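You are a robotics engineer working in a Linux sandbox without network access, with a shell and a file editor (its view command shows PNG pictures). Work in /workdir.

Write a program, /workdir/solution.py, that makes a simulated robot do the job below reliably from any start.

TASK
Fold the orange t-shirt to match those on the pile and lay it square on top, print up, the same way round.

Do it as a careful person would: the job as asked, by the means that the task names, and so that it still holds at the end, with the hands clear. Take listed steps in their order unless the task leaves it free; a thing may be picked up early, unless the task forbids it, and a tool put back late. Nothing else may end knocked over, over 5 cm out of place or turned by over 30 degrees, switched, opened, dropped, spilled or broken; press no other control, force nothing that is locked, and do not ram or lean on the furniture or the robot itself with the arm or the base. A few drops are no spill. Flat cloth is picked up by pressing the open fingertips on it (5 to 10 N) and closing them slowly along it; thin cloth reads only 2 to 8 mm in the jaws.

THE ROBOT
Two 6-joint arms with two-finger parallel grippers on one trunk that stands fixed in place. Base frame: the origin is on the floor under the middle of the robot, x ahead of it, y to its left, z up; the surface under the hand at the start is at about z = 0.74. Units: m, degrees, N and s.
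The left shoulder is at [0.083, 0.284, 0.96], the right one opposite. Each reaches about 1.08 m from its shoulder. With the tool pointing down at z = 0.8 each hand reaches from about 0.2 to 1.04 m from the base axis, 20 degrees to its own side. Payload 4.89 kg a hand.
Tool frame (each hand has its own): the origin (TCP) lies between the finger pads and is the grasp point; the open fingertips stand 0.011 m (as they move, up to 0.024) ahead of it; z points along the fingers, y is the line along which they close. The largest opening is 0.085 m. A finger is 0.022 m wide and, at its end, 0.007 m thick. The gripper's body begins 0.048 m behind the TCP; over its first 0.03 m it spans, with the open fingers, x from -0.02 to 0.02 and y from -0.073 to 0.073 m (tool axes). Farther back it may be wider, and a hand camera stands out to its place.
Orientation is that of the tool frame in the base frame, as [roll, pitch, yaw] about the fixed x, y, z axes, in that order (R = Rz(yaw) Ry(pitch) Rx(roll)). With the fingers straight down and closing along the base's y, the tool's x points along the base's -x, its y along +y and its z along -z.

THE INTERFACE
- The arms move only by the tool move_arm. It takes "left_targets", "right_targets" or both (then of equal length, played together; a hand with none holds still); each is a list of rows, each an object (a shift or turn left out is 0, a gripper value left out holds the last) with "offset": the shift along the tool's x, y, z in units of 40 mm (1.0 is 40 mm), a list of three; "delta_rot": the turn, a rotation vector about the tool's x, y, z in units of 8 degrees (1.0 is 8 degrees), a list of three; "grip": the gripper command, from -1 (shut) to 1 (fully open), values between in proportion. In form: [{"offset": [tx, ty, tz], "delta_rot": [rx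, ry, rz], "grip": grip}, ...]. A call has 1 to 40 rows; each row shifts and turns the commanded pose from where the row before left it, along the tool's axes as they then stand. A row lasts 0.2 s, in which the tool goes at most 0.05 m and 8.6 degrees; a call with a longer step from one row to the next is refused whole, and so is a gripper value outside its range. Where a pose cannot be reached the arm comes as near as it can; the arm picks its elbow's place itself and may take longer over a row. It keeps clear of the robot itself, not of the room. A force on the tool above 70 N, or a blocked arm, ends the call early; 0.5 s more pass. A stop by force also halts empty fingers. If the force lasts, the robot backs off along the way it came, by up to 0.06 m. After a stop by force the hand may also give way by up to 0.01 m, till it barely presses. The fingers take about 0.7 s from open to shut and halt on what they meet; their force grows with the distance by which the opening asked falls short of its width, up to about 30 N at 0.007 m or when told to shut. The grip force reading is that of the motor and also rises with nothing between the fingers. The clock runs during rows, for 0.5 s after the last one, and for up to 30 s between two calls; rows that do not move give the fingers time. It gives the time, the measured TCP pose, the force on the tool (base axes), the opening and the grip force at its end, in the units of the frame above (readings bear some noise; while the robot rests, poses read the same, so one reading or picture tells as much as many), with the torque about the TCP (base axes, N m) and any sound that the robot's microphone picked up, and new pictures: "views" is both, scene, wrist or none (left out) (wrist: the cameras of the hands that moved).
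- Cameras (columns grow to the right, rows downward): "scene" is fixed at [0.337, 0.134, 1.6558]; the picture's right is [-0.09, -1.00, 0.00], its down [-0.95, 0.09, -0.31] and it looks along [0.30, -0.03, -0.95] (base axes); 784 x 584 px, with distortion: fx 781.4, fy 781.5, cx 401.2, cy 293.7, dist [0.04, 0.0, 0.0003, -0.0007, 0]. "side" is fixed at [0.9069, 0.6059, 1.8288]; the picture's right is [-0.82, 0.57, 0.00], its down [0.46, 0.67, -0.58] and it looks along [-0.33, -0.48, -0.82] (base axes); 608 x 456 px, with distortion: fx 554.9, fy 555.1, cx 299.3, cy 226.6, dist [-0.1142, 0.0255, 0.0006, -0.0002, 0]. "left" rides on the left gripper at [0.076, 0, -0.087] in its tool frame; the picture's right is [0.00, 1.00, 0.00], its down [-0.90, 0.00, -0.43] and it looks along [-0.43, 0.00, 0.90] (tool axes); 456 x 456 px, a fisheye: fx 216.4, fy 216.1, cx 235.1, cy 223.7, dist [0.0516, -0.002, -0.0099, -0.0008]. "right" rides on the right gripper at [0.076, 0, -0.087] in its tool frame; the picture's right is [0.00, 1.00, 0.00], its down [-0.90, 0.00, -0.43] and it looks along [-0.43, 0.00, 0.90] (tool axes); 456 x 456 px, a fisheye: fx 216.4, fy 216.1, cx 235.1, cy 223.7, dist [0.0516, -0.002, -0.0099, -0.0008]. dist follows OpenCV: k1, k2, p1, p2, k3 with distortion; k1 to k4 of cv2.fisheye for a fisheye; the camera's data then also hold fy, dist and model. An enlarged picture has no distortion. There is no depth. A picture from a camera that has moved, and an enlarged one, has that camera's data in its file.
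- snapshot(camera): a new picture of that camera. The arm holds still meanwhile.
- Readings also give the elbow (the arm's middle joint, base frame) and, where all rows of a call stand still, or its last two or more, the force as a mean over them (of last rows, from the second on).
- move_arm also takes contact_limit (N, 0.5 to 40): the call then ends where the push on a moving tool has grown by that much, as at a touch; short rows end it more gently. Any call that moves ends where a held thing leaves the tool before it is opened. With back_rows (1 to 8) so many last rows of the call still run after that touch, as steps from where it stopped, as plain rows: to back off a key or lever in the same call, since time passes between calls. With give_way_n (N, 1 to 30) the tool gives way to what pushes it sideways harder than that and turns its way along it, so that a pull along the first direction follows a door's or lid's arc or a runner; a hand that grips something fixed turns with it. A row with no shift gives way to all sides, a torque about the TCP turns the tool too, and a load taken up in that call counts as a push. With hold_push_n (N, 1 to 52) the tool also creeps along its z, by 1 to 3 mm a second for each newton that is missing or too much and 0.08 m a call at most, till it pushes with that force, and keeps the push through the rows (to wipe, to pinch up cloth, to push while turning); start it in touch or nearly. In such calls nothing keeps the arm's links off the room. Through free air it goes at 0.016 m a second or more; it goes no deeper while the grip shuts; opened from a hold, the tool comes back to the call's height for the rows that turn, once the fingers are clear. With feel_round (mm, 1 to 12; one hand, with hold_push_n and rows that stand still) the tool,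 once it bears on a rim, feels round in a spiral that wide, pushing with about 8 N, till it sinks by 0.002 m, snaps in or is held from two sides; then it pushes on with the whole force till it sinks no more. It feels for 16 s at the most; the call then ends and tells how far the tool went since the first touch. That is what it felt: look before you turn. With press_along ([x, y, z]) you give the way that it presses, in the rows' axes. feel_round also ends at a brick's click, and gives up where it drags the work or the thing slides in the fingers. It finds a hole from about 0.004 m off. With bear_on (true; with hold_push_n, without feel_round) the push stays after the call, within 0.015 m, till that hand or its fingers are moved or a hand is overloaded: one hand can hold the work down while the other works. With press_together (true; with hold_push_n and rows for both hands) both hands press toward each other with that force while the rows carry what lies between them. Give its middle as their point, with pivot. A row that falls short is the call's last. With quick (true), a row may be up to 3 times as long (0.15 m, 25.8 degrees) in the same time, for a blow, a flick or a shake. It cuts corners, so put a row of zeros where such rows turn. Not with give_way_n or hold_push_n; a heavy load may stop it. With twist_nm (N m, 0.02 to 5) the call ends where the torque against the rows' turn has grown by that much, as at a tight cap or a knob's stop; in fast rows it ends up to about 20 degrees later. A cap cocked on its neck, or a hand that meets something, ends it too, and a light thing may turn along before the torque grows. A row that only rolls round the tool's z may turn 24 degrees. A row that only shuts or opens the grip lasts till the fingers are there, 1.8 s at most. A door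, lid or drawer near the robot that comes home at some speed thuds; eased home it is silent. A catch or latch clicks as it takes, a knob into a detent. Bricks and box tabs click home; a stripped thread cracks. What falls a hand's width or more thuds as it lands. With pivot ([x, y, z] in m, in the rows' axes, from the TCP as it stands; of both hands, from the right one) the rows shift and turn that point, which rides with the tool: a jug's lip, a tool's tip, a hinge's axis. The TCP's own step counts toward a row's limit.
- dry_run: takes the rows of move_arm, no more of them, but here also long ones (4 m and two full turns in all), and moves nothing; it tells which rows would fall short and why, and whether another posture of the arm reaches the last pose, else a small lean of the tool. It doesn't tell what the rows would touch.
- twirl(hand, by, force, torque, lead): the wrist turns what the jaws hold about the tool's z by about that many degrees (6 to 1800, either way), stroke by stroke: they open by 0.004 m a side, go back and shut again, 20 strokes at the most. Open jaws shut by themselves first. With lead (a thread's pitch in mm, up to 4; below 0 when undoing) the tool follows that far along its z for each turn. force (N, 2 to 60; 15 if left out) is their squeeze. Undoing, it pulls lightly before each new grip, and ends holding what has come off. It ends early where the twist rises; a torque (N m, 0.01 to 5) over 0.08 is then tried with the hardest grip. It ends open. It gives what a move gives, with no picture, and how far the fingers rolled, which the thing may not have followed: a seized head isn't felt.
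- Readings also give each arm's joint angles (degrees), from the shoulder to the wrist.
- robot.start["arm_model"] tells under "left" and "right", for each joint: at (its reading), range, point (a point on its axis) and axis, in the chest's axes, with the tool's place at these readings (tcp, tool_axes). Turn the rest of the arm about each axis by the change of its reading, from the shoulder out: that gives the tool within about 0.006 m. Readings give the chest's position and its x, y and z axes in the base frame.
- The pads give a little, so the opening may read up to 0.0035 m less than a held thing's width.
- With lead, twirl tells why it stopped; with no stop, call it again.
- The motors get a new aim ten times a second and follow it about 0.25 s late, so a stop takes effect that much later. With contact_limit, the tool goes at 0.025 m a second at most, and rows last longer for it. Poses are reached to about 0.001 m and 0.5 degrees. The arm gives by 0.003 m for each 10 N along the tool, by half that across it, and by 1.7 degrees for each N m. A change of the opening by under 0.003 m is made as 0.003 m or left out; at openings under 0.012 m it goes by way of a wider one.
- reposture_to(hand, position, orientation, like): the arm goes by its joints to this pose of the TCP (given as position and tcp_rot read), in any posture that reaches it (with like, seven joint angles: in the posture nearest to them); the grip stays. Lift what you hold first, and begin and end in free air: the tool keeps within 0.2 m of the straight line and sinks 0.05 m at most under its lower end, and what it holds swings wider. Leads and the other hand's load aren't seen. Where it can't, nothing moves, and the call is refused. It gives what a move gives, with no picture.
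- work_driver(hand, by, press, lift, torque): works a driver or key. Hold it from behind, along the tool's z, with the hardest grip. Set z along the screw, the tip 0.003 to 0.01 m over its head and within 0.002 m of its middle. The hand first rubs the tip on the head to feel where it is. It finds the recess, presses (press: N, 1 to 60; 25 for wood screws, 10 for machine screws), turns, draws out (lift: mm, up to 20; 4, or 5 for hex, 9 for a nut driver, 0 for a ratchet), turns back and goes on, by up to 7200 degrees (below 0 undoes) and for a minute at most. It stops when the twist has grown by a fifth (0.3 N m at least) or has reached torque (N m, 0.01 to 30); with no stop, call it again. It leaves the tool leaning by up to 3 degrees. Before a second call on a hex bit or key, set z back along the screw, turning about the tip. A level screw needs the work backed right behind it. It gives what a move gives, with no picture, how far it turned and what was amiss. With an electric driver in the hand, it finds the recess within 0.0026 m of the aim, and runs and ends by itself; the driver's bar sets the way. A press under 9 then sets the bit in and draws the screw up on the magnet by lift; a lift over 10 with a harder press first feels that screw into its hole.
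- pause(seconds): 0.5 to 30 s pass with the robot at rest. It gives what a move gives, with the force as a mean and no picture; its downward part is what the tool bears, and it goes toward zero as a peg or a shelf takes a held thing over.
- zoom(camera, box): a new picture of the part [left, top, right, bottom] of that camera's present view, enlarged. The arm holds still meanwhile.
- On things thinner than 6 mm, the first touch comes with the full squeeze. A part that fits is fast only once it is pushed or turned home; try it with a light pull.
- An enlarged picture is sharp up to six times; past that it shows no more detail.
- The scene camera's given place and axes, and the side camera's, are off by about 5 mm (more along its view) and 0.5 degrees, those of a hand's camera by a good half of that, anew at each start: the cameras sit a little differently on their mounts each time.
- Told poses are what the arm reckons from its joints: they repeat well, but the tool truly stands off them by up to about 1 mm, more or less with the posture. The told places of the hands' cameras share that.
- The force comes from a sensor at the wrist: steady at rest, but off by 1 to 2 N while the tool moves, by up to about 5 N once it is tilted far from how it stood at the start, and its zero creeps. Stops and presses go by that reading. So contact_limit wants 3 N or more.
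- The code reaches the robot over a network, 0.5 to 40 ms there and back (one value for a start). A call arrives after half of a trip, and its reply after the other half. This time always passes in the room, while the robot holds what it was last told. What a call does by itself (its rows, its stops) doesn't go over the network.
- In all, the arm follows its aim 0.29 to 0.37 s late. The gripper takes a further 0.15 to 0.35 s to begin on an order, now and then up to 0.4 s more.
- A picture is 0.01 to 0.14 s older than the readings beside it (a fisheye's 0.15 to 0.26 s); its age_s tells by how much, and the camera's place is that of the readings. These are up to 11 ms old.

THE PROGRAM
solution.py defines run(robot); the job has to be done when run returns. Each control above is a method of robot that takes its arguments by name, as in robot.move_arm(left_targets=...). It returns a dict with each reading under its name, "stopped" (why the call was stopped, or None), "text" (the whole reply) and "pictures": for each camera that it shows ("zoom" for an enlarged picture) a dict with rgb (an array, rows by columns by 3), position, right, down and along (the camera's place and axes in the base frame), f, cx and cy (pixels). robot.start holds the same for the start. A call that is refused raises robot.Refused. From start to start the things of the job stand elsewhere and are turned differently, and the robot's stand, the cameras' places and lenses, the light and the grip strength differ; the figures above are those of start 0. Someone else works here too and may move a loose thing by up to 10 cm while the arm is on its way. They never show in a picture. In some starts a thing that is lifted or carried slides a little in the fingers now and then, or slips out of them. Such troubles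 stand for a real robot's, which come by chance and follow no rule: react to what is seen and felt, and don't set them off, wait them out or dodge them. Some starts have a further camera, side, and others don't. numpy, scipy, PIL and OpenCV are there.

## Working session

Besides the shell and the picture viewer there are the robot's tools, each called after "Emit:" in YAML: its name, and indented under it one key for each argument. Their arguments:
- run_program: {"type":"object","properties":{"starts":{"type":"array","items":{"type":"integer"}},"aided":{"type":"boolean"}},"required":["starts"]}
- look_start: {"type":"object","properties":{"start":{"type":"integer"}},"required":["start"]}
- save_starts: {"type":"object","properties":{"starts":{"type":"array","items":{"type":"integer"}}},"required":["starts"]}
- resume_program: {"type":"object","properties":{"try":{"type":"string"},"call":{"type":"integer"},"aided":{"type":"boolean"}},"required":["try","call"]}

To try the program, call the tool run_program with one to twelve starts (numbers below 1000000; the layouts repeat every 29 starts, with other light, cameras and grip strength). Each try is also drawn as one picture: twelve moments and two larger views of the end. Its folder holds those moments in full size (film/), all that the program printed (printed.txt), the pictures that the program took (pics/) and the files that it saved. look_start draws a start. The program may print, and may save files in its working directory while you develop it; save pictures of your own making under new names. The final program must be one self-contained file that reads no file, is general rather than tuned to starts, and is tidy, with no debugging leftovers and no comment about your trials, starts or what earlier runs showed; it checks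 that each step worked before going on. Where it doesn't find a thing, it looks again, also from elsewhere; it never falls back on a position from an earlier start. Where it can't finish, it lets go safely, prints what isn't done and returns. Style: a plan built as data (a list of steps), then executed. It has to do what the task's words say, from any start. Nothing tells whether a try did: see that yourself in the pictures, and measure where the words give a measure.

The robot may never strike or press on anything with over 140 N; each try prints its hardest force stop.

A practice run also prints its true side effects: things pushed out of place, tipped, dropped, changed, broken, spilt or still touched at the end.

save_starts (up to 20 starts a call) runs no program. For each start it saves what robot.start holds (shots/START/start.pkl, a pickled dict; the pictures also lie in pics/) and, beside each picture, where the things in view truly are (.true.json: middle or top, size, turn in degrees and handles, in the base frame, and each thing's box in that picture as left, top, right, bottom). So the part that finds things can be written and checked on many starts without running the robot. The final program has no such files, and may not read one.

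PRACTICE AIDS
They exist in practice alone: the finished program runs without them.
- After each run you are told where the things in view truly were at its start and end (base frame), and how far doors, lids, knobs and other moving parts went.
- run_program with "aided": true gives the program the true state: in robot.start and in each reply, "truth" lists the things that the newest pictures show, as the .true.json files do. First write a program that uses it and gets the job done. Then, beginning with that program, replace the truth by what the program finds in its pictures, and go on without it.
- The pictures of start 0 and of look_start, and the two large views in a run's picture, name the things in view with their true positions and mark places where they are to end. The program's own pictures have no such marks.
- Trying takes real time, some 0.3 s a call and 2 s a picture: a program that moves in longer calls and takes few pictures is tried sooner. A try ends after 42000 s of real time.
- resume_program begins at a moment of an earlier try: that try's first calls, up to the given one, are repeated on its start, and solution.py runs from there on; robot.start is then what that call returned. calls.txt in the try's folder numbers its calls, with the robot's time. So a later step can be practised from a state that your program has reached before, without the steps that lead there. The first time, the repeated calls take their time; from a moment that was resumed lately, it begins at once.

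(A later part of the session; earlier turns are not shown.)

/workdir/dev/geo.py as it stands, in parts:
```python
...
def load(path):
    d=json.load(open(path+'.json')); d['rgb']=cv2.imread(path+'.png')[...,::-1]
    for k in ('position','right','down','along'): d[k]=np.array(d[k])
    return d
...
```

```bash
cd /workdir; cat dev/jit.py; cat dev/geo.py dev/fake0.py dev/sheet.py
```

```text
"""Tiny Python-subset -> x86-64 (AVX-512VL, 128 bit) compiler. Types: int (also pointers) and float4."""
import ast, inspect, ctypes, mmap, struct, textwrap, copy, numpy as np
INL={}; CONST={}
def inline(f):
    INL[f.__name__]=ast.parse(textwrap.dedent(inspect.getsource(f))).body[0]; return f
VF={'ld','ldf','dot','cross','sqrt','rsqrt','rcp','min','max','abs','X','Y','Z','W','tofloat','floor','sel','vec'}
class Exp(ast.NodeTransformer):
    n=0
    def inl(s,call,targets):
        d=copy.deepcopy(INL[call.func.id]); Exp.n+=1; out=[]
        stored={n.id for n in ast.walk(d) if isinstance(n,ast.Name) and isinstance(n.ctx,ast.Store)}
        m={v:f'{d.name}_{v}' for v in stored}
        for a,e in zip(d.args.args,call.args):
            if isinstance(e,ast.Name) and a.arg not in stored: m[a.arg]=e.id
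            else: m[a.arg]=f'{d.name}_{a.arg}'; out.append(ast.Assign([ast.Name(m[a.arg],ast.Store())],e))
        for n in ast.walk(d):
            if isinstance(n,ast.Name) and n.id in m: n.id=m[n.id]
        for b in d.body:
            if isinstance(b,ast.Return):
                vs=b.value.elts if isinstance(b.value,ast.Tuple) else [b.value]
                out+=[ast.Assign([t],v) for t,v in zip(targets,vs)]
            else:
                r=s.visit(b); out+=r if isinstance(r,list) else [r]
        return out
    def visit_Assign(s,n):
        if isinstance(n.value,ast.Call) and n.value.func.id in INL:
            t=n.targets[0]; return s.inl(n.value,t.elts if isinstance(t,ast.Tuple) else [t])
        return n
    def visit_Expr(s,n):
        if isinstance(n.value,ast.Call) and n.value.func.id in INL: return s.inl(n.value,[])
        return n
    def visit_AugAssign(s,n): return ast.Assign([n.target],ast.BinOp(ast.Name(n.target.id,ast.Load()),n.op,n.value))
class C:
    IT=[0,1,2,6,7]
    def __init__(s,fd):
        s.b=bytearray(); s.lab={}; s.fix=[]; s.nl=0; s.loops=[]; s.data=np.zeros(4096*4+16,'u1'); s.off=1024; s.cs={}
        s.base=s.data.ctypes.data+(-s.data.ctypes.data)%16; s.o0=s.base-s.data.ctypes.data
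        fd=Exp().visit(fd); s.ty={a.arg:'i' for a in fd.args.args}; use={a:0 for a in s.ty}
        def walk(body,w):
            for n in body:
                if isinstance(n,ast.Assign):
                    t=s.t(n.value); k=n.targets[0].id; assert s.ty.setdefault(k,t)==t,k
                if isinstance(n,ast.For): s.ty[n.target.id]='i'; n.end=f'_e{id(n)}'; s.ty[n.end]='i'; use[n.end]=w; use[n.target.id]=use.get(n.target.id,0)+w*8
                heads=[n] if not hasattr(n,'body') else [n.iter if isinstance(n,ast.For) else n.test]
                for h in heads:
                    for m in ast.walk(h):
                        if isinstance(m,ast.Name): use[m.id]=use.get(m.id,0)+w
                if hasattr(n,'body'): walk(n.body,w*(0.7 if isinstance(n,ast.If) else 4)); walk(n.orelse,w*0.7)
        walk(fd.body,1)
        s.loc={}; gi=[3,8,9,10,11,12,13,14,15]; gv=list(range(9,32))
        for k in sorted(s.ty,key=lambda k:-use.get(k,0)):
            p=gi if s.ty[k]=='i' else gv
            if p: s.loc[k]=p.pop(0)
            else: s.loc[k]=(5,None,1,s.off); s.off+=16
        for r in (3,5,12,13,14,15): s.e(*([0x41] if r>7 else []),0x50+(r&7))
        s.e(0x48,0xBD); s.b+=struct.pack('<Q',s.base)
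        s.data[s.o0+516:s.o0+520]=np.frombuffer(struct.pack('<I',0x9FC0),'u1')
        s.gp([0x0F,0xAE],3,(5,None,1,512),0); s.gp([0x0F,0xAE],2,(5,None,1,516),0)
        for i,a in enumerate(fd.args.args): s.gp([0x8B],0,(5,None,1,8*i)); s.gp([0x89],0,s.loc[a.arg])
        s.ret=s.L(); s.block(fd.body); s.at(s.ret)
        s.gp([0x0F,0xAE],2,(5,None,1,512),0)
        for r in (15,14,13,12,5,3): s.e(*([0x41] if r>7 else []),0x58+(r&7))
        s.e(0xC3)
        for p,l in s.fix: s.b[p:p+4]=struct.pack('<i',s.lab[l]-p-4)
    def e(s,*b): s.b+=bytes(b)
    def L(s): s.nl+=1; return s.nl
    def at(s,l): s.lab[l]=len(s.b)
    def j(s,l,cc=None):
        s.e(*([0xE9] if cc is None else [0x0F,0x80+cc])); s.fix.append((len(s.b),l)); s.e(0,0,0,0)
    def modrm(s,r,m):
        if isinstance(m,int): s.e(0xC0|(r&7)<<3|m&7); return
        b,i,sc,d=m; s.e(0x84|(r&7)<<3,{1:0,2:1,4:2,8:3}[sc]<<6|((4 if i is None else i)&7)<<3|b&7); s.b+=struct.pack('<i',d)
    def gp(s,op,r,m,w=1):
        B,X=(m>>3,0) if isinstance(m,int) else (m[0]>>3,(m[1] or 0)>>3)
        s.e(0x40|w<<3|(r>>3)<<2|X<<1|B,*op); s.modrm(r,m)
    def ev(s,op,r,v,m,mp=1,pp=0,w=0,imm=None,k=0):
        B,X=((m>>3)&1,m>>4) if isinstance(m,int) else (m[0]>>3,(m[1] or 0)>>3)
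        v=v or 0
        s.e(0x62,(~((r>>3&1)<<7|X<<6|B<<5|(r>>4)<<4)&0xF0)|mp,w<<7|(~v&15)<<3|4|pp,(~(v>>4)&1)<<3|k,op); s.modrm(r,m)
        if imm is not None: s.e(imm)
    def cv(s,n):
        if isinstance(n,ast.Constant): return n.value
        if isinstance(n,ast.Name) and n.id in CONST and n.id not in s.ty: return CONST[n.id]
        if isinstance(n,ast.UnaryOp) and isinstance(n.op,ast.USub) and s.cv(n.operand) is not None: return -s.cv(n.operand)
    def t(s,n):
        c=s.cv(n)
        if c is not None: return 'i' if isinstance(c,int) else 'v'
        if isinstance(n,ast.Name): return s.ty[n.id]
        if isinstance(n,ast.BinOp): return 'v' if 'v' in (s.t(n.left),s.t(n.right)) else 'i'
        if isinstance(n,ast.UnaryOp): return s.t(n.operand)
        if isinstance(n,ast.Call): return 'v' if n.func.id in VF else 'i'
        raise TypeError(ast.dump(n))
    def const(s,v):
        k=np.array(v,'f4').tobytes() if not isinstance(v,bytes) else v
        if k not in s.cs: s.cs[k]=(5,None,1,s.off); s.data[s.o0+s.off:s.o0+s.off+16]=np.frombuffer(k,'u1'); s.off+=16
        return s.cs[k]
    def iop(s,n,d):
        if isinstance(n,ast.Name) and n.id in s.loc: assert s.ty[n.id]=='i',n.id; return s.loc[n.id]
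        s.ie(n,d); return s.IT[d]
    def ireg(s,n,d):
        o=s.iop(n,d)
        if isinstance(o,int): return o
        s.gp([0x8B],s.IT[d],o); return s.IT[d]
    def addr(s,p,i,size,d):
        b=s.ireg(p,d); c=s.cv(i)
        if c is not None: return (b,None,1,c*size)
        c=0
        if isinstance(i,ast.BinOp) and isinstance(i.op,ast.Add) and s.cv(i.right) is not None: c=s.cv(i.right); i=i.left
        x=s.ireg(i,d+1)
        if size==16: s.gp([0x8D],s.IT[d+1],(x,x,1,0)); return (b,s.IT[d+1],8,c*16)
        return (b,x,size,c*size)
    def ie(s,n,d):
        r=s.IT[d]; c=s.cv(n)
        if c is not None: s.gp([0xC7],0,r); s.b+=struct.pack('<i',c)
        elif isinstance(n,ast.Name): assert s.ty[n.id]=='i',n.id; s.gp([0x8B],r,s.loc[n.id])
        elif isinstance(n,ast.UnaryOp): s.ie(n.operand,d); s.gp([0xF7],3,r)
        elif isinstance(n,ast.BinOp):
            s.ie(n.left,d); k=type(n.op)
            if k in (ast.LShift,ast.RShift): s.gp([0xC1],4 if k is ast.LShift else 7,r); s.e(s.cv(n.right))
            else: s.gp({ast.Add:[3],ast.Sub:[0x2B],ast.Mult:[0x0F,0xAF],ast.BitAnd:[0x23],ast.BitOr:[0x0B],ast.BitXor:[0x33]}[k],r,s.iop(n.right,d+1))
        elif n.func.id=='ldi': s.gp([0x63],r,s.addr(*n.args,4,d))
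        elif n.func.id=='toint': s.ev(0x2C,r,None,s.vreg(n.args[0],0),pp=2,w=1)
        else: raise TypeError(n.func.id)
    def vop(s,n,d):
        c=s.cv(n)
        if c is not None: return s.const([c]*4)
        if isinstance(n,ast.Name): assert s.ty[n.id]=='v',n.id; return s.loc[n.id]
        if isinstance(n,ast.Call) and n.func.id=='vec': return s.const([s.cv(a) for a in n.args])
        s.ve(n,d,d); return d
    def vreg(s,n,d):
        o=s.vop(n,d)
        if isinstance(o,int): return o
        s.ev(0x10,d,None,o); return d
    def ve(s,n,d,r):
        assert d<8
        P=lambda r,a,i:s.ev(4,r,None,a,3,1,imm=i)
        if s.cv(n) is not None or isinstance(n,ast.Name) or (isinstance(n,ast.Call) and n.func.id=='vec'): s.ev(0x10,r,None,s.vop(n,d))
        elif isinstance(n,ast.UnaryOp): s.ev(0x57,r,s.vreg(n.operand,d),s.const([-0.0]*4))
        elif isinstance(n,ast.BinOp):
            a=s.vreg(n.left,d); s.ev({ast.Add:0x58,ast.Mult:0x59,ast.Sub:0x5C,ast.Div:0x5E}[type(n.op)],r,a,s.vop(n.right,d+1))
        else:
            f=n.func.id; A=n.args
            if f=='ld': s.ev(0x10,r,None,s.addr(*A,16,0))
            elif f=='ldf': s.ev(0x18,r,None,s.addr(*A,4,0),2,1)
            elif f in 'XYZW': P(r,s.vop(A[0],d),0x55*'XYZW'.index(f))
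            elif f in('min','max'): a=s.vreg(A[0],d); s.ev(0x5D if f=='min' else 0x5F,r,a,s.vop(A[1],d+1))
            elif f=='abs': s.ev(0x54,r,s.vreg(A[0],d),s.const(b'\xff\xff\xff\x7f'*4))
            elif f=='sqrt': s.ev(0x51,r,None,s.vop(A[0],d))
            elif f=='rsqrt': s.ev(0x4E,r,None,s.vop(A[0],d),2,1)
            elif f=='rcp': s.ev(0x4C,r,None,s.vop(A[0],d),2,1)
            elif f=='floor': s.ev(8,r,None,s.vop(A[0],d),3,1,imm=9)
            elif f=='tofloat': x=s.ireg(A[0],0); s.ev(0x57,d,d,d); s.ev(0x2A,d,d,x,pp=2,w=1); P(r,d,0)
            elif f=='dot':
                a=s.vreg(A[0],d); s.ev(0x59,d,a,s.vop(A[1],d+1)); P(d+1,d,0xB1); s.ev(0x58,d,d,d+1); P(d+1,d,0x4E); s.ev(0x58,r,d,d+1)
            elif f=='cross':
                assert d<6
                a=s.vreg(A[0],d); b=s.vreg(A[1],d+1); P(d+2,b,0xC9); s.ev(0x59,d+2,d+2,a); P(d,a,0xC9); s.ev(0x59,d,d,b); s.ev(0x5C,d,d+2,d); P(r,d,0xC9)
            elif f=='sel':
                c=A[0]; x=s.vreg(A[1],d); y=s.vreg(A[2],d+1); a=s.vreg(c.left,d+2); s.ev(0xC2,1,a,s.vop(c.comparators[0],d+3),imm={ast.Lt:1,ast.LtE:2,ast.Gt:14,ast.GtE:13}[type(c.ops[0])]); s.ev(0x65,r,y,x,2,1,k=1)
            else: raise TypeError(f)
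    def cond(s,n,l,want):
        if isinstance(n,ast.BoolOp):
            if isinstance(n.op,ast.Or)==want:
                for v in n.values: s.cond(v,l,want)
            else:
                k=s.L()
                for v in n.values[:-1]: s.cond(v,k,not want)
                s.cond(n.values[-1],l,want); s.at(k)
        elif isinstance(n,ast.UnaryOp): s.cond(n.operand,l,not want)
        elif isinstance(n,ast.Call):
            c=n.args[0]; a=s.vreg(c.left,0); s.ev(0xC2,1,a,s.vop(c.comparators[0],1),imm={ast.Lt:1,ast.Gt:14}[type(c.ops[0])]); s.e(0xC5,0xF8,0x98,0xC9); s.j(l,5 if want else 4)
        else:
            a,b,k=n.left,n.comparators[0],type(n.ops[0])
            if 'v' in (s.t(a),s.t(b)): x=s.vreg(a,0); s.ev(0x2E,x,None,s.vop(b,1)); cc={ast.Lt:2,ast.GtE:3,ast.Eq:4,ast.NotEq:5,ast.LtE:6,ast.Gt:7}[k]
            else: x=s.ireg(a,0); s.gp([0x3B],x,s.iop(b,1)); cc={ast.Lt:12,ast.GtE:13,ast.Eq:4,ast.NotEq:5,ast.LtE:14,ast.Gt:15}[k]
            s.j(l,cc if want else cc^1)
    def assign(s,k,v):
        o=s.loc[k]
        if s.ty[k]=='i': s.gp([0x89],s.ireg(v,0),o)
        elif isinstance(o,int): s.ve(v,0,o)
        else: s.ev(0x11,s.vreg(v,0),None,o)
    def block(s,body):
        for n in body:
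            if isinstance(n,ast.Assign): s.assign(n.targets[0].id,n.value)
            elif isinstance(n,ast.Expr):
                if isinstance(n.value,ast.Constant): continue
                f=n.value.func.id; p,i,v=n.value.args
                if f=='sti': r=s.ireg(v,0); s.gp([0x89],r,s.addr(p,i,4,1),0)
                else: r=s.vreg(v,0); s.ev(0x11,r,None,s.addr(p,i,16 if f=='st' else 4,0),pp=0 if f=='st' else 2)
            elif isinstance(n,ast.If):
                a,b=s.L(),s.L(); s.cond(n.test,a,False); s.block(n.body)
                if n.orelse: s.j(b)
                s.at(a); s.block(n.orelse); s.at(b)
            elif isinstance(n,ast.For):
                A=n.iter.args; lo,hi=(ast.Constant(0),A[0]) if len(A)==1 else A[:2]; stp=s.cv(A[2]) if len(A)>2 else 1
                s.assign(n.target.id,lo); s.assign(n.end,hi); top,nx,end=s.L(),s.L(),s.L(); s.at(top)
                s.cond(ast.Compare(ast.Name(n.target.id),[ast.Lt()],[ast.Name(n.end)]),end,False)
                s.loops.append((nx,end)); s.block(n.body); s.loops.pop(); s.at(nx); s.gp([0x81],0,s.loc[n.target.id]); s.b+=struct.pack('<i',stp); s.j(top); s.at(end)
            elif isinstance(n,ast.While):
                top,end=s.L(),s.L(); s.at(top); s.cond(n.test,end,False); s.loops.append((top,end)); s.block(n.body); s.loops.pop(); s.j(top); s.at(end)
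            elif isinstance(n,ast.Continue): s.j(s.loops[-1][0])
            elif isinstance(n,ast.Break): s.j(s.loops[-1][1])
            elif isinstance(n,ast.Return): s.ie(n.value,0); s.j(s.ret)
            else: raise TypeError(ast.dump(n))
def jit(f):
    c=C(ast.parse(textwrap.dedent(inspect.getsource(f))).body[0])
    m=mmap.mmap(-1,len(c.b)+64,prot=7); m.write(bytes(c.b))
    fn=ctypes.CFUNCTYPE(ctypes.c_int64)(ctypes.addressof(ctypes.c_char.from_buffer(m)))
    args=c.data[c.o0:c.o0+512].view('i8')
    def call(*a):
        args[:len(a)]=[x.ctypes.data if isinstance(x,np.ndarray) else x for x in a]
        return fn()
    def bind(*a):
        v=np.array([x.ctypes.data if isinstance(x,np.ndarray) else x for x in a],'i8'); n=len(v)
        def g(*more):
            args[:n]=v
            if more: args[n:n+len(more)]=more
            return fn()
        g.keep=a; return g
    call.keep=(m,c); call.bind=bind
    return call
import numpy as np, cv2, json, pickle
def load(path):
    d=json.load(open(path+'.json')); d['rgb']=cv2.imread(path+'.png')[...,::-1]
    for k in ('position','right','down','along'): d[k]=np.array(d[k])
    return d
def project(pic,P):
    d=np.asarray(P,float)-pic['position']
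    x,y,z=d@pic['right'],d@pic['down'],d@pic['along']
    k=pic.get('dist'); m=pic.get('model')
    if m=='fisheye':
        r=np.hypot(x,y)+1e-12; t=np.arctan2(r,z); t2=t*t
        s=t*(1+t2*(k[0]+t2*(k[1]+t2*(k[2]+t2*k[3]))))/r
        u,v=x*s,y*s; ok=t<1.1
    else:
        ok=z>0.01; z=np.maximum(z,0.01); u,v=x/z,y/z
        if m=='radial':
            r2=u*u+v*v; s=1+r2*(k[0]+r2*(k[1]+r2*k[4])); ok&=r2<1
            u,v=u*s+2*k[2]*u*v+k[3]*(r2+2*u*u),v*s+k[2]*(r2+2*v*v)+2*k[3]*u*v
    return pic['f']*u+pic['cx'],pic.get('fy',pic['f'])*v+pic['cy'],ok
def ortho(pic,z=0.74,x=(0.0,1.3),y=(-1.0,1.0),res=0.004):
    X,Y=np.meshgrid(np.arange(x[1],x[0],-res),np.arange(y[1],y[0],-res),indexing='ij')
    u,v,ok=project(pic,np.dstack([X,Y,np.full_like(X,z)]))
    u[~ok]=-9
    return cv2.remap(np.ascontiguousarray(pic['rgb']),u.astype('f4'),v.astype('f4'),cv2.INTER_LINEAR)
"""Kinematics-only stand-in, to catch typos before a real try."""
import pickle, json, numpy as np, sys, importlib.util, os
from scipy.spatial.transform import Rotation as Rot
class Fake:
    class Refused(Exception): pass
    def __init__(s,n):
        s.start=pickle.load(open(f'/workdir/shots/{n}/start.pkl','rb'))
        th=[]
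        for c in ('scene','left','right','side'): th+=json.load(open(f'/workdir/shots/{n}/pics/000_{c}.true.json'))['things']
        s.start['truth']=th; s.d=dict(s.start); s.worst=0
    def move_arm(s,left_targets=None,right_targets=None,quick=False,**k):
        d=dict(s.d)
        for h,rows in (('left',left_targets),('right',right_targets)):
            if not rows: continue
            assert len(rows)<=40
            p=np.array(d[h+'_position']); r=Rot.from_euler('xyz',d[h+'_tcp_rot'],degrees=True)
            for x in rows:
                o=np.array(x.get('offset',[0,0,0]))*0.04; t=np.array(x.get('delta_rot',[0,0,0]))*8
                m=3 if quick else 1
                assert np.linalg.norm(o)<=0.05*m and (np.linalg.norm(t)<=8.6*m or (abs(t[:2]).max()<1e-6 and abs(t[2])<=24)),(o,t)
                p=p+r.apply(o); r=r*Rot.from_rotvec(t,degrees=True)
                e=reach(h,p,r)
                if e>0.81: print('  far',h,p.round(2),round(e,3))
            d[h+'_position']=p.round(4).tolist(); d[h+'_tcp_rot']=r.as_euler('xyz',degrees=True).round(1).tolist()
            n=len(rows)
        d['time']+=n*0.2+0.5; s.d=d; return d
    def snapshot(s,camera): return s.d
    def zoom(s,camera,box): return {**s.d,'pictures':{'zoom':s.start['pictures'][camera]}}
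    def pause(s,seconds): return s.d
def reach(h,p,r):
    sg=1 if h=='left' else -1
    z=r.apply([0,0,1]); w=p-0.242*z-[0.06,sg*0.42,0.96]
    rho=np.hypot(*w[:2]); a=np.arctan2(w[1],w[0])+sg*np.arcsin(min(1,0.134/rho))
    e=np.array([np.cos(a),np.sin(a),0]); n=np.array([-e[1],e[0],0])
    x=np.cross(z,n); x/=np.linalg.norm(x)
    q=w-0.0997*x
    return np.hypot(q@e,q[2])
if __name__=='__main__':
    os.makedirs('/tmp/f',exist_ok=True); os.chdir('/tmp/f')
    for n in sys.argv[1:]:
        sp=importlib.util.spec_from_file_location('sol','/workdir/solution.py'); m=importlib.util.module_from_spec(sp); sp.loader.exec_module(m)
        f=Fake(int(n)); m.run(f); print(n,f.d['time'])
import sys,glob,cv2,numpy as np,os
sys.path.insert(0,'/workdir/dev')
def sheet(files,out,cols=5,w=380,h=290):
    ims=[]
    for f in files:
        im=cv2.imread(f); s=min(w/im.shape[1],h/im.shape[0]); im=cv2.resize(im,None,fx=s,fy=s,interpolation=cv2.INTER_AREA)
        o=np.zeros((h,w,3),'u1'); o[:im.shape[0],:im.shape[1]]=im[:h,:w]
        t=f.split('/'); cv2.putText(o,[x for x in t if 'start' in x][-1].split('start')[-1]+' '+t[-1][:-4],(3,16),0,.55,(0,255,255),2); ims.append(o)
    while len(ims)%cols: ims.append(ims[0]*0)
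    cv2.imwrite(out,np.vstack([np.hstack(ims[i:i+cols]) for i in range(0,len(ims),cols)]),[1,85])
if __name__=='__main__':
    fs=[]
    for p in sys.argv[2:]: fs+=sorted(glob.glob(p))
    sheet(fs,'/workdir/view/a.jpg',int(sys.argv[1]))
```

```bash
cd /workdir; ls runs/005_start26 runs/005_start26/pics; cat runs/005_start26/calls.txt | cut -c1-200; cat runs/005_start26/log.txt | cut -c1-220 | head -120
```

```text
runs/005_start26:
calls.txt
film
film.png
hist.pkl
log.txt
pics
printed.txt
solution.py

runs/005_start26/pics:
000_left.json
000_left.png
000_right.json
000_right.png
000_scene.json
000_scene.png
000_side.json
000_side.png
004_left.json
004_left.png
004_scene.json
004_scene.png
005_side.json
005_side.png
006_scene.json
006_scene.png
007_left.json
007_left.png
007_right.json
007_right.png
007_scene.json
007_scene.png
008_side.json
008_side.png
011_left.json
011_left.png
011_right.json
011_right.png
011_scene.json
011_scene.png
012_side.json
012_side.png
013_left.json
013_left.png
013_right.json
013_right.png
013_scene.json
013_scene.png
015_right.json
015_right.png
015_scene.json
015_scene.png
016_zoom.json
016_zoom.png
017_side.json
017_side.png
020_left.json
020_left.png
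020_right.json
020_right.png
020_scene.json
020_scene.png
021_left.json
021_left.png
021_right.json
021_right.png
021_scene.json
021_scene.png
022_side.json
022_side.png
023_left.json
023_left.png
023_right.json
023_right.png
023_scene.json
023_scene.png
025_left.json
025_left.png
025_scene.json
025_scene.png
026_zoom.json
026_zoom.png
027_side.json
027_side.png
028_scene.json
028_scene.png
029_side.json
029_side.png
1 1.8 s move_arm
2 5.6 s move_arm
3 9.3 s move_arm
4 9.3 s snapshot
5 11.2 s move_arm
6 15.4 s move_arm
7 15.5 s snapshot
8 21.1 s move_arm
9 24.1 s move_arm
10 24.2 s snapshot
11 27.3 s move_arm
12 29.2 s move_arm
13 31.5 s move_arm
14 31.6 s zoom
15 31.6 s snapshot
16 39.9 s move_arm
17 44.3 s move_arm
18 46.6 s move_arm
19 46.6 s snapshot
20 50.3 s move_arm
21 55.0 s move_arm
22 58.1 s move_arm
23 58.1 s zoom
24 58.1 s snapshot
25 61.5 s move_arm
26 61.6 s snapshot
variant {'xc': 0.62, 'mode': (0.04, 0.0, 'chain'), 'first': [0.1339, 0.0], 'cycles': 1, 'want': 'sleeve', 'yaw': 0, 'shake': 1, 'fling': 1}
#1 [   3.9] t=1.8  stop=None
     left [0.6142, 0.2783, 1.0381] [180.0, 0.0, 180.0] F [0.3, -0.1, 0.0] w 0.0852 0.0 err [-0.1  0.1  0.1]
     right [0.4997, -0.3495, 1.0995] [179.7, 0.1, 179.9] F [0.0, 0.2, 0.1] w 0.0852 0.0 err [-0.3  0.5 -0.5]
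     tee [[0.51, 0.061, 0.746], [0.521, 0.114, 0.742], [0.575, 0.071, 0.741], [0.511, 0.239, 0.747]] [0.583, 0.148, 0.742] 0.2 0.82
#2 [ 157.2] t=5.6 pinch chain stop=None
     left [0.5138, 0.2272, 0.8024] [179.9, -0.1, -162.0] F [0.4, 0.6, 0.2] w 0.0024 27.5 err [-1.  -0.2 -0.4]
     right [0.4995, -0.35, 1.0998] [179.9, 0.1, 179.9] F [0.2, 0.0, 0.5] w 0.0852 0.0 err [-0.5  0.  -0.2]
     tee [[0.507, 0.072, 0.746], [0.52, 0.116, 0.742], [0.573, 0.075, 0.741], [0.509, 0.226, 0.782]] [0.587, 0.158, 0.742] 0.21 0.819
#3 [ 347.4] t=9.3 lift stop=None
     left [0.6204, 0.113, 1.4002] [-153.2, 43.8, -169.0] F [-0.4, -0.3, -2.0] w 0.0024 27.6 err [0.4 0.  0.2]
     right [0.4995, -0.3499, 1.0998] [179.9, 0.1, 179.9] F [0.3, 0.4, 0.6] w 0.0852 0.1 err [-0.5  0.1 -0.2]
     tee [[0.596, 0.144, 0.989], [0.603, 0.079, 0.832], [0.659, 0.124, 0.878], [0.631, 0.106, 1.383]] [0.574, 0.149, 1.141] 0.11 1.394
#4 snap side
#5 [ 412.8] t=11.2 shake stop=None
     left [0.6199, 0.1132, 1.4003] [-153.3, 43.8, -169.0] F [-0.4, -0.3, -1.7] w 0.0024 27.7 err [-0.1  0.2  0.3]
     right [0.4995, -0.3499, 1.0998] [179.9, 0.1, 179.9] F [-0.5, -0.2, 0.7] w 0.0852 0.0 err [-0.5  0.1 -0.2]
     tee [[0.602, 0.158, 0.989], [0.604, 0.115, 0.826], [0.662, 0.144, 0.877], [0.63, 0.106, 1.383]] [0.578, 0.163, 1.143] 0.1 1.394
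lowest 1 D 0.5745228803102624
#6 [ 554.1] t=15.4 trail stop=None
     left [0.6198, 0.4722, 0.9842] [-171.2, 18.0, -178.8] F [-0.2, -0.6, -0.3] w 0.0024 27.9 err [-0.2 -0.8 -0.3]
     right [0.6705, 0.0125, 1.0802] [179.9, 0.0, 179.9] F [0.0, 0.1, 0.1] w 0.0404 0.0 err [ 0.5 -0.5  0.2]
     tee [[0.607, 0.26, 0.742], [0.598, 0.113, 0.742], [0.661, 0.151, 0.741], [0.621, 0.469, 0.963]] [0.628, 0.408, 0.742] 0.38 0.973
#7 snap side
#8 [ 807.3] t=21.1 pinch chain stop=None
     left [0.6202, 0.4723, 0.9849] [-171.2, 18.0, -178.8] F [-0.4, 0.3, -0.3] w 0.0024 28.0 err [ 0.2 -0.7  0.4]
     right [0.5988, 0.1253, 0.8029] [-179.8, 0.0, 176.7] F [-0.1, 0.2, 0.4] w 0.0056 19.3 err [0.1 0.3 0.1]
     tee [[0.603, 0.25, 0.742], [0.599, 0.125, 0.774], [0.662, 0.15, 0.741], [0.622, 0.469, 0.964]] [0.625, 0.408, 0.742] 0.37 0.974
held {'left': 3, 'right': 1}
#9 [ 964.9] t=24.1 diag stop=None
     left [0.7706, 0.5127, 1.1702] [-173.7, 19.4, -179.0] F [-0.5, -10.8, -0.7] w 0.0024 27.3 err [ 0.6 -5.1  0.2]
     right [0.7698, -0.0284, 1.171] [174.2, 19.5, 179.5] F [-0.8, 10.9, 0.1] w 0.006 19.8 err [-0.2  3.4  1. ]
     tee [[0.776, 0.11, 1.025], [0.78, -0.025, 1.144], [0.82, 0.099, 0.852], [0.773, 0.51, 1.149]] [0.797, 0.35, 0.944] 0.23 1.172
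#10 snap side
#11 [1132.0] t=27.3 laid stop=None
     left [0.471, 0.5142, 0.7999] [-179.0, 0.2, 179.8] F [0.3, -11.1, 0.4] w 0.0024 28.0 err [ 1.  -3.6 -0.1]
     right [0.4714, -0.0281, 0.8022] [179.2, 0.4, -180.0] F [0.0, 12.5, 0.2] w 0.006 19.8 err [1.4 3.7 2.2]
     tee [[0.534, 0.102, 0.746], [0.472, -0.027, 0.773], [0.782, 0.11, 0.751], [0.466, 0.514, 0.78]] [0.673, 0.362, 0.742] 0.68 0.797
#12 [1220.1] t=29.2 drop stop=None
     left [0.4705, 0.5174, 0.7997] [-179.9, 0.2, 179.9] F [0.1, 0.0, 0.0] w 0.0024 27.8 err [ 0.5 -0.4 -0.3]
     right [0.4702, -0.032, 0.9009] [-180.0, 0.2, -179.8] F [0.0, 0.5, 0.1] w 0.05 0.0 err [ 0.2 -0.2  0.9]
     tee [[0.502, 0.192, 0.742], [0.535, 0.244, 0.765], [0.734, 0.122, 0.75], [0.466, 0.517, 0.78]] [0.7, 0.403, 0.742] 0.61 0.793
#13 [1320.4] t=31.5 look stop=None
     left [0.4701, 0.5174, 0.7996] [-179.9, 0.2, 179.9] F [-0.3, 0.9, 0.2] w 0.0024 27.9 err [ 0.1 -0.4 -0.4]
     right [0.6232, 0.1408, 1.1678] [179.9, 0.3, -179.8] F [-0.3, -0.3, 0.1] w 0.0852 0.1 err [-46.8 -52.2 -82.2]
     tee [[0.502, 0.192, 0.742], [0.535, 0.243, 0.763], [0.734, 0.122, 0.75], [0.465, 0.518, 0.779]] [0.7, 0.403, 0.742] 0.61 0.793
#14 zoom right
#15 snap side
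W0 0.4788381772582466
#16 [1651.8] t=39.9 pinch chain stop=None
     left [0.47, 0.5172, 0.7997] [-179.9, 0.2, 179.9] F [-0.1, 0.8, -0.3] w 0.0024 28.0 err [ 0.  -0.6 -0.3]
     right [0.7214, 0.1307, 0.8019] [179.9, -0.2, -132.8] F [-0.1, 0.3, -0.4] w 0.004 8.8 err [-2.3 -0.8 -0.9]
     tee [[0.502, 0.19, 0.742], [0.538, 0.237, 0.763], [0.723, 0.131, 0.783], [0.465, 0.517, 0.78]] [0.701, 0.392, 0.743] 0.61 0.793
#17 [1810.2] t=44.3 hang stop=None
     left [0.79, 0.4731, 1.3001] [-169.9, 33.6, -176.9] F [-0.8, -0.3, -1.0] w 0.0024 27.9 err [0.  0.7 0.1]
     right [0.7889, 0.013, 1.2999] [170.1, 33.5, 177.2] F [-0.3, -0.6, 0.3] w 0.004 8.6 err [-1.1 -0.6 -0.1]
     tee [[0.836, 0.372, 0.897], [0.787, 0.062, 0.901], [0.8, 0.015, 1.284], [0.797, 0.47, 1.281]] [0.874, 0.235, 1.174] 0.22 1.297
#18 [1887.3] t=46.6 stretch stop=stopped in row 2 (left hand): the force on the tool changed by as much as was asked; the commanded pose now lies on the row's line, as far along as the tool got
     left [0.7899, 0.5058, 1.2993] [-169.8, 33.6, -176.9] F [-0.5, -2.0, -0.7] w 0.0024 27.0 err [ -0.1 -76.6  -0.7]
     right [0.7886, -0.0185, 1.2995] [169.9, 33.5, 177.0] F [-0.1, 1.1, 0.1] w 0.0044 9.0 err [-1.4 77.9 -0.5]
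     > stopped in row 2 (left hand): the force on the tool changed by as much as was asked; the commanded pose now lies on the row's line, as far along as the tool got
     tee [[0.829, 0.37, 0.922], [0.792, 0.067, 0.918], [0.799, -0.017, 1.284], [0.797, 0.502, 1.28]] [0.853, 0.237, 1.223] 0.19 1.297
#19 snap side
W 0.5163016498162103 L 0.382
#20 [2013.4] t=50.3 fling stop=None
     left [0.3704, 0.5003, 0.8001] [-179.9, 0.2, 179.9] F [0.1, -0.6, -0.1] w 0.0024 27.6 err [ 0.4 -0.9  0.1]
     right [0.3699, -0.0143, 0.801] [180.0, 0.1, -180.0] F [0.0, 1.9, -0.1] w 0.0044 9.2 err [-0.1  0.9  1. ]
     tee [[0.692, 0.394, 0.75], [0.686, 0.067, 0.741], [0.37, -0.015, 0.782], [0.366, 0.501, 0.78]] [0.438, 0.237, 0.746] 0.69 0.793
#21 [2074.1] t=55.0 release stop=None
     left [0.37, 0.5016, 0.9001] [-179.9, 0.1, 179.9] F [-0.1, 0.6, -0.1] w 0.0404 0.0 err [0.  0.4 0.1]
     right [0.4491, -0.4484, 1.1009] [179.9, 0.0, -180.0] F [0.1, 0.6, 0.2] w 0.0404 0.0 err [-0.9  1.6  0.9]
     tee [[0.698, 0.395, 0.751], [0.675, 0.068, 0.741], [0.375, -0.005, 0.753], [0.366, 0.512, 0.756]] [0.44, 0.255, 0.746] 0.72 0.77
#22 [2083.9] t=58.1 look stop=None
     left [0.6696, 0.2425, 1.3002] [179.8, 0.2, 179.9] F [-0.1, 0.6, -0.8] w 0.0852 0.0 err [-0.4 -0.5  0.2]
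     right [0.4498, -0.4486, 1.1003] [-179.9, 0.0, -180.0] F [0.1, 0.2, 0.2] w 0.0404 0.0 err [-0.2  1.4  0.3]
     tee [[0.698, 0.395, 0.751], [0.675, 0.068, 0.741], [0.375, -0.005, 0.753], [0.366, 0.512, 0.756]] [0.44, 0.255, 0.746] 0.72 0.77
#23 zoom left
#24 snap side
#25 [2094.4] t=61.5  stop=None
     left [0.4511, 0.6003, 1.1996] [179.9, 0.2, 179.9] F [0.0, 0.3, -0.6] w 0.0852 0.0 err [ 1.1  0.3 -0.4]
     right [0.4498, -0.4493, 1.0999] [-179.9, 0.0, -180.0] F [0.0, -0.2, 0.1] w 0.0404 0.0 err [-0.2  0.7 -0.1]
     tee [[0.698, 0.395, 0.751], [0.675, 0.068, 0.741], [0.375, -0.005, 0.753], [0.366, 0.512, 0.756]] [0.44, 0.255, 0.746] 0.72 0.77
#26 snap side
```

```bash
cd /workdir; python3 dev/sheet.py 4 runs/005_start26/pics/00[0578]_side.png runs/005_start26/pics/01[27]_side.png runs/005_start26/pics/013_*.png runs/005_start26/pics/02[27]_side.png runs/005_start26/pics/026_zoom.png; grep -h "" runs/005_start26/printed.txt | head -30
```

```text
(no output)
```

View /workdir/view/a.jpg

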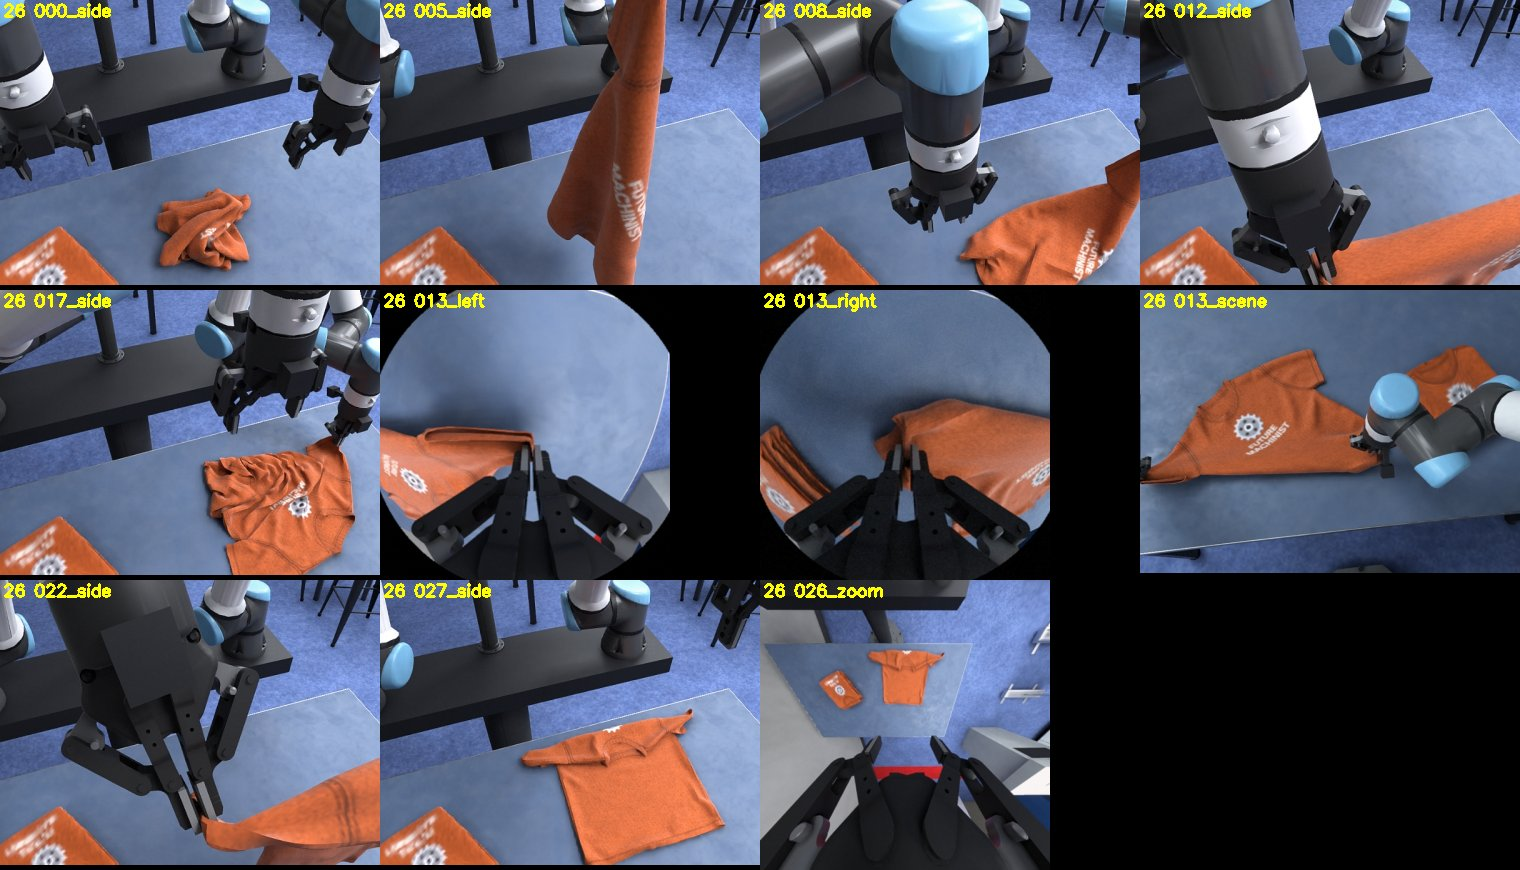

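View /workdir/runs/005_start26/film.png

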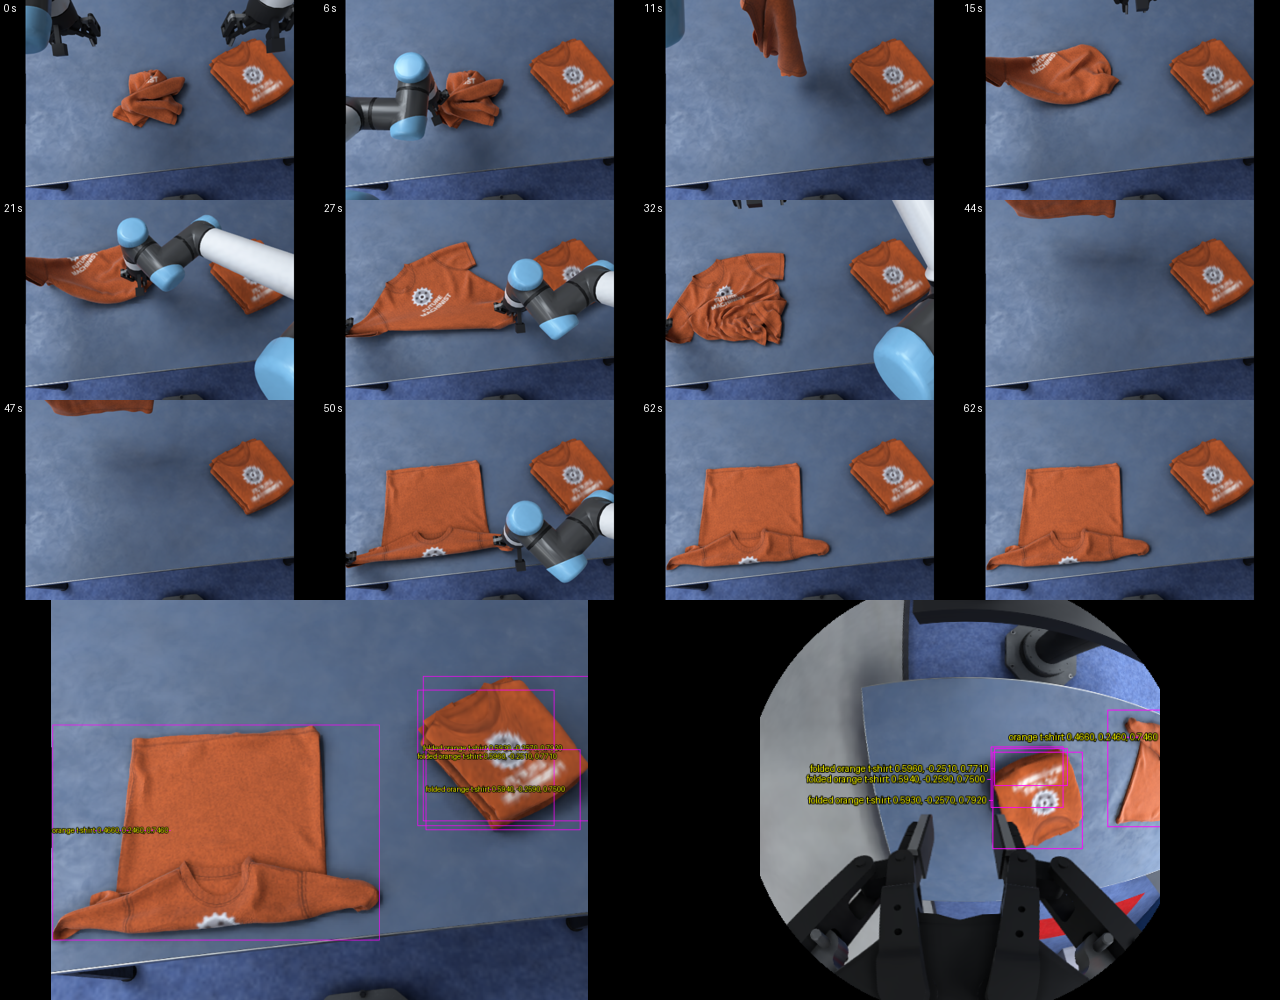

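```bash
cd /workdir; cat > dev/lay.py <<'E'
import json,glob,pickle,numpy as np
def things(n):
    th={}
    for f in sorted(glob.glob(f'/workdir/shots/{n}/pics/*.true.json')):
        for t in json.load(open(f))['things']: th[(t['name'],round(t['centre'][2],2) if 'centre' in t else 0)]=t
    return th
def layout(n):
    th=things(n); tee=[t for k,t in th.items() if k[0]=='orange t-shirt']; pile=sorted([t for k,t in th.items() if k[0].startswith('folded')],key=lambda t:t['centre'][2])
    return (tee[0] if tee else None),pile,[k for k in th if 't-shirt' not in k[0]]
if __name__=='__main__':
  for n in range(29):
    tee,pile,o=layout(n)
    p=pile[-1]; c=np.array(p['centre'][:2]); a=np.radians(p['yaw']+90); e=np.array([np.cos(a),np.sin(a)]); f=np.array([-e[1],e[0]])
    s=np.sign(c[1]); base=np.array([0.06,-s*0.42])
    lat=f*np.sign(-s*f[1]); near=-e*np.sign(e[0])
    d=lambda q:np.linalg.norm(q-base)
    print(n,'heap',tee['centre'][:2],'tip',tee['own_corners'][3],'pile',p['centre'],'dir %4.0f'%((np.degrees(a)+180)%360-180),'near %.2f far %.2f'%(d(c+near*0.11+lat*0.085),d(c-near*0.11+lat*0.085)),o)
E
python3 dev/lay.py; python3 -c "
import pickle,json;d=pickle.load(open('shots/0/start.pkl','rb'));print(d.keys());print(json.dumps(d['arm_model']['left']));print({k:v for k,v in d['pictures']['left'].items() if k!='rgb'})"
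```

```text
0 heap [0.629, 0.073] tip [0.67, 0.213, 0.747] pile [0.668, -0.303, 0.792] dir  -27 near 0.81 far 1.02 []
1 heap [0.744, 0.036] tip [0.766, -0.108, 0.747] pile [0.693, 0.375, 0.792] dir -151 near 0.88 far 1.09 []
2 heap [0.691, -0.075] tip [0.739, 0.063, 0.747] pile [0.795, -0.507, 0.792] dir   -5 near 1.05 far 1.20 []
3 heap [0.732, 0.102] tip [0.699, 0.244, 0.747] pile [0.652, -0.329, 0.792] dir  -12 near 0.82 far 0.99 []
4 heap [0.617, 0.024] tip [0.614, 0.17, 0.747] pile [0.536, -0.309, 0.792] dir   12 near 0.76 far 0.84 []
5 heap [0.58, -0.025] tip [0.555, 0.119, 0.747] pile [0.619, -0.285, 0.792] dir   16 near 0.78 far 0.87 []
6 heap [0.735, -0.163] tip [0.743, -0.309, 0.747] pile [0.69, 0.235, 0.792] dir  154 near 0.80 far 0.87 []
7 heap [0.776, 0.001] tip [0.728, 0.139, 0.747] pile [0.778, -0.434, 0.792] dir  -27 near 0.98 far 1.19 []
8 heap [0.7, -0.035] tip [0.72, 0.11, 0.747] pile [0.741, -0.305, 0.792] dir  -21 near 0.86 far 1.06 []
9 heap [0.636, 0.003] tip [0.64, 0.149, 0.747] pile [0.687, -0.28, 0.792] dir   25 near 0.83 far 0.90 []
10 heap [0.749, 0.018] tip [0.802, 0.154, 0.747] pile [0.78, -0.391, 0.792] dir    9 near 0.95 far 1.08 []
11 heap [0.756, 0.066] tip [0.814, 0.2, 0.747] pile [0.758, -0.233, 0.792] dir    1 near 0.82 far 0.99 []
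12 heap [0.555, 0.023] tip [0.614, 0.156, 0.747] pile [0.605, -0.363, 0.792] dir   31 near 0.87 far 0.88 []
13 heap [0.755, -0.04] tip [0.72, -0.182, 0.747] pile [0.657, 0.411, 0.792] dir  176 near 0.89 far 1.02 []
14 heap [0.765, -0.073] tip [0.711, 0.063, 0.747] pile [0.775, -0.397, 0.792] dir   16 near 0.96 far 1.06 []
15 heap [0.747, 0.092] tip [0.765, 0.237, 0.747] pile [0.739, -0.34, 0.792] dir  -14 near 0.88 far 1.07 []
16 heap [0.531, 0.047] tip [0.51, 0.191, 0.747] pile [0.602, -0.209, 0.792] dir  -10 near 0.69 far 0.87 []
17 heap [0.568, -0.011] tip [0.607, 0.13, 0.747] pile [0.511, -0.285, 0.792] dir   13 near 0.72 far 0.80 []
18 heap [0.652, -0.032] tip [0.591, 0.102, 0.747] pile [0.657, -0.391, 0.792] dir  -21 near 0.87 far 1.06 []
19 heap [0.724, -0.078] tip [0.675, -0.216, 0.747] pile [0.684, 0.288, 0.792] dir  173 near 0.81 far 0.95 []
20 heap [0.532, 0.077] tip [0.517, 0.223, 0.747] pile [0.626, -0.259, 0.792] dir   21 near 0.77 far 0.85 []
21 heap [0.779, -0.101] tip [0.8, -0.245, 0.747] pile [0.7, 0.32, 0.792] dir -165 near 0.84 far 1.03 []
22 heap [0.744, -0.046] tip [0.739, -0.192, 0.747] pile [0.72, 0.418, 0.792] dir -157 near 0.93 far 1.13 []
23 heap [0.719, 0.055] tip [0.666, -0.081, 0.747] pile [0.737, 0.377, 0.792] dir  168 near 0.92 far 1.03 []
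24 heap [0.631, 0.002] tip [0.688, 0.136, 0.747] pile [0.591, -0.357, 0.792] dir   14 near 0.83 far 0.91 []
25 heap [0.738, 0.009] tip [0.76, 0.154, 0.747] pile [0.761, -0.403, 0.792] dir   -9 near 0.94 far 1.12 []
26 heap [0.556, 0.1] tip [0.511, 0.239, 0.747] pile [0.593, -0.257, 0.792] dir   26 near 0.76 far 0.81 []
27 heap [0.392, -0.023] tip [0.331, 0.111, 0.747] pile [0.406, -0.336, 0.792] dir   -9 near 0.70 far 0.83 []
28 heap [0.662, 0.147] tip [0.691, 0.29, 0.747] pile [0.653, -0.3, 0.792] dir    7 near 0.80 far 0.93 []
dict_keys(['stopped', 'text', 'time', 'left_position', 'left_tcp_rot', 'left_wrist_force', 'left_ft_torque', 'left_gripper_width', 'left_grasp_force', 'left_joint angles', 'left_elbow', 'right_position', 'right_tcp_rot', 'right_wrist_force', 'right_ft_torque', 'right_gripper_width', 'right_grasp_force', 'right_joint angles', 'right_elbow', 'chest position', 'chest axes', 'pictures', 'arm_model'])
{"at": [-9.69, 4.14, 0.0, 103.38, 107.44, 90.01, -9.82], "range": [[-170.0, 170.0], [-95.0, 112.0], [0.0, 0.0], [2.0, 164.0], [-66.0, 273.0], [-170.0, 170.0], [-175.0, 175.0]], "point": [[0.06, 0.42, 0.0], [0.0832, 0.284, 0.0], [0.0832, 0.284, 0.0], [0.0914, 0.4183, 0.4239], [0.4599, 0.4812, 0.3059], [0.4813, 0.356, 0.3059], [0.5797, 0.3729, 0.2057]], "axis": [[0.0, 0.0, -1.0], [-0.1684, 0.9857, 0.0], [0.0, 0.0, 0.0], [-0.1684, 0.9857, 0.0], [0.1684, -0.9857, 0.0], [0.9857, 0.1684, -0.0015], [0.0015, 0.0001, 1.0]], "slides": [false, false, false, false, false, false, false], "tcp": [0.5795, 0.3729, 0.0637], "tool_axes": [[-1.0, 0.0021, 0.0015], [0.0021, 1.0, -0.0001], [-0.0015, -0.0001, -1.0]]}
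{'position': array([0.5037, 0.3734, 1.1108]), 'right': array([2.7e-03, 1.0e+00, 6.0e-04]), 'down': array([ 0.9038, -0.0028,  0.4279]), 'along': array([ 4.279e-01, -7.000e-04, -9.038e-01]), 'f': 216.4, 'cx': 235.1, 'cy': 223.7, 'fy': 216.1, 'dist': array([ 0.0516, -0.002 , -0.0099, -0.0008]), 'model': 'fisheye', 'age_s': 0.193}
```

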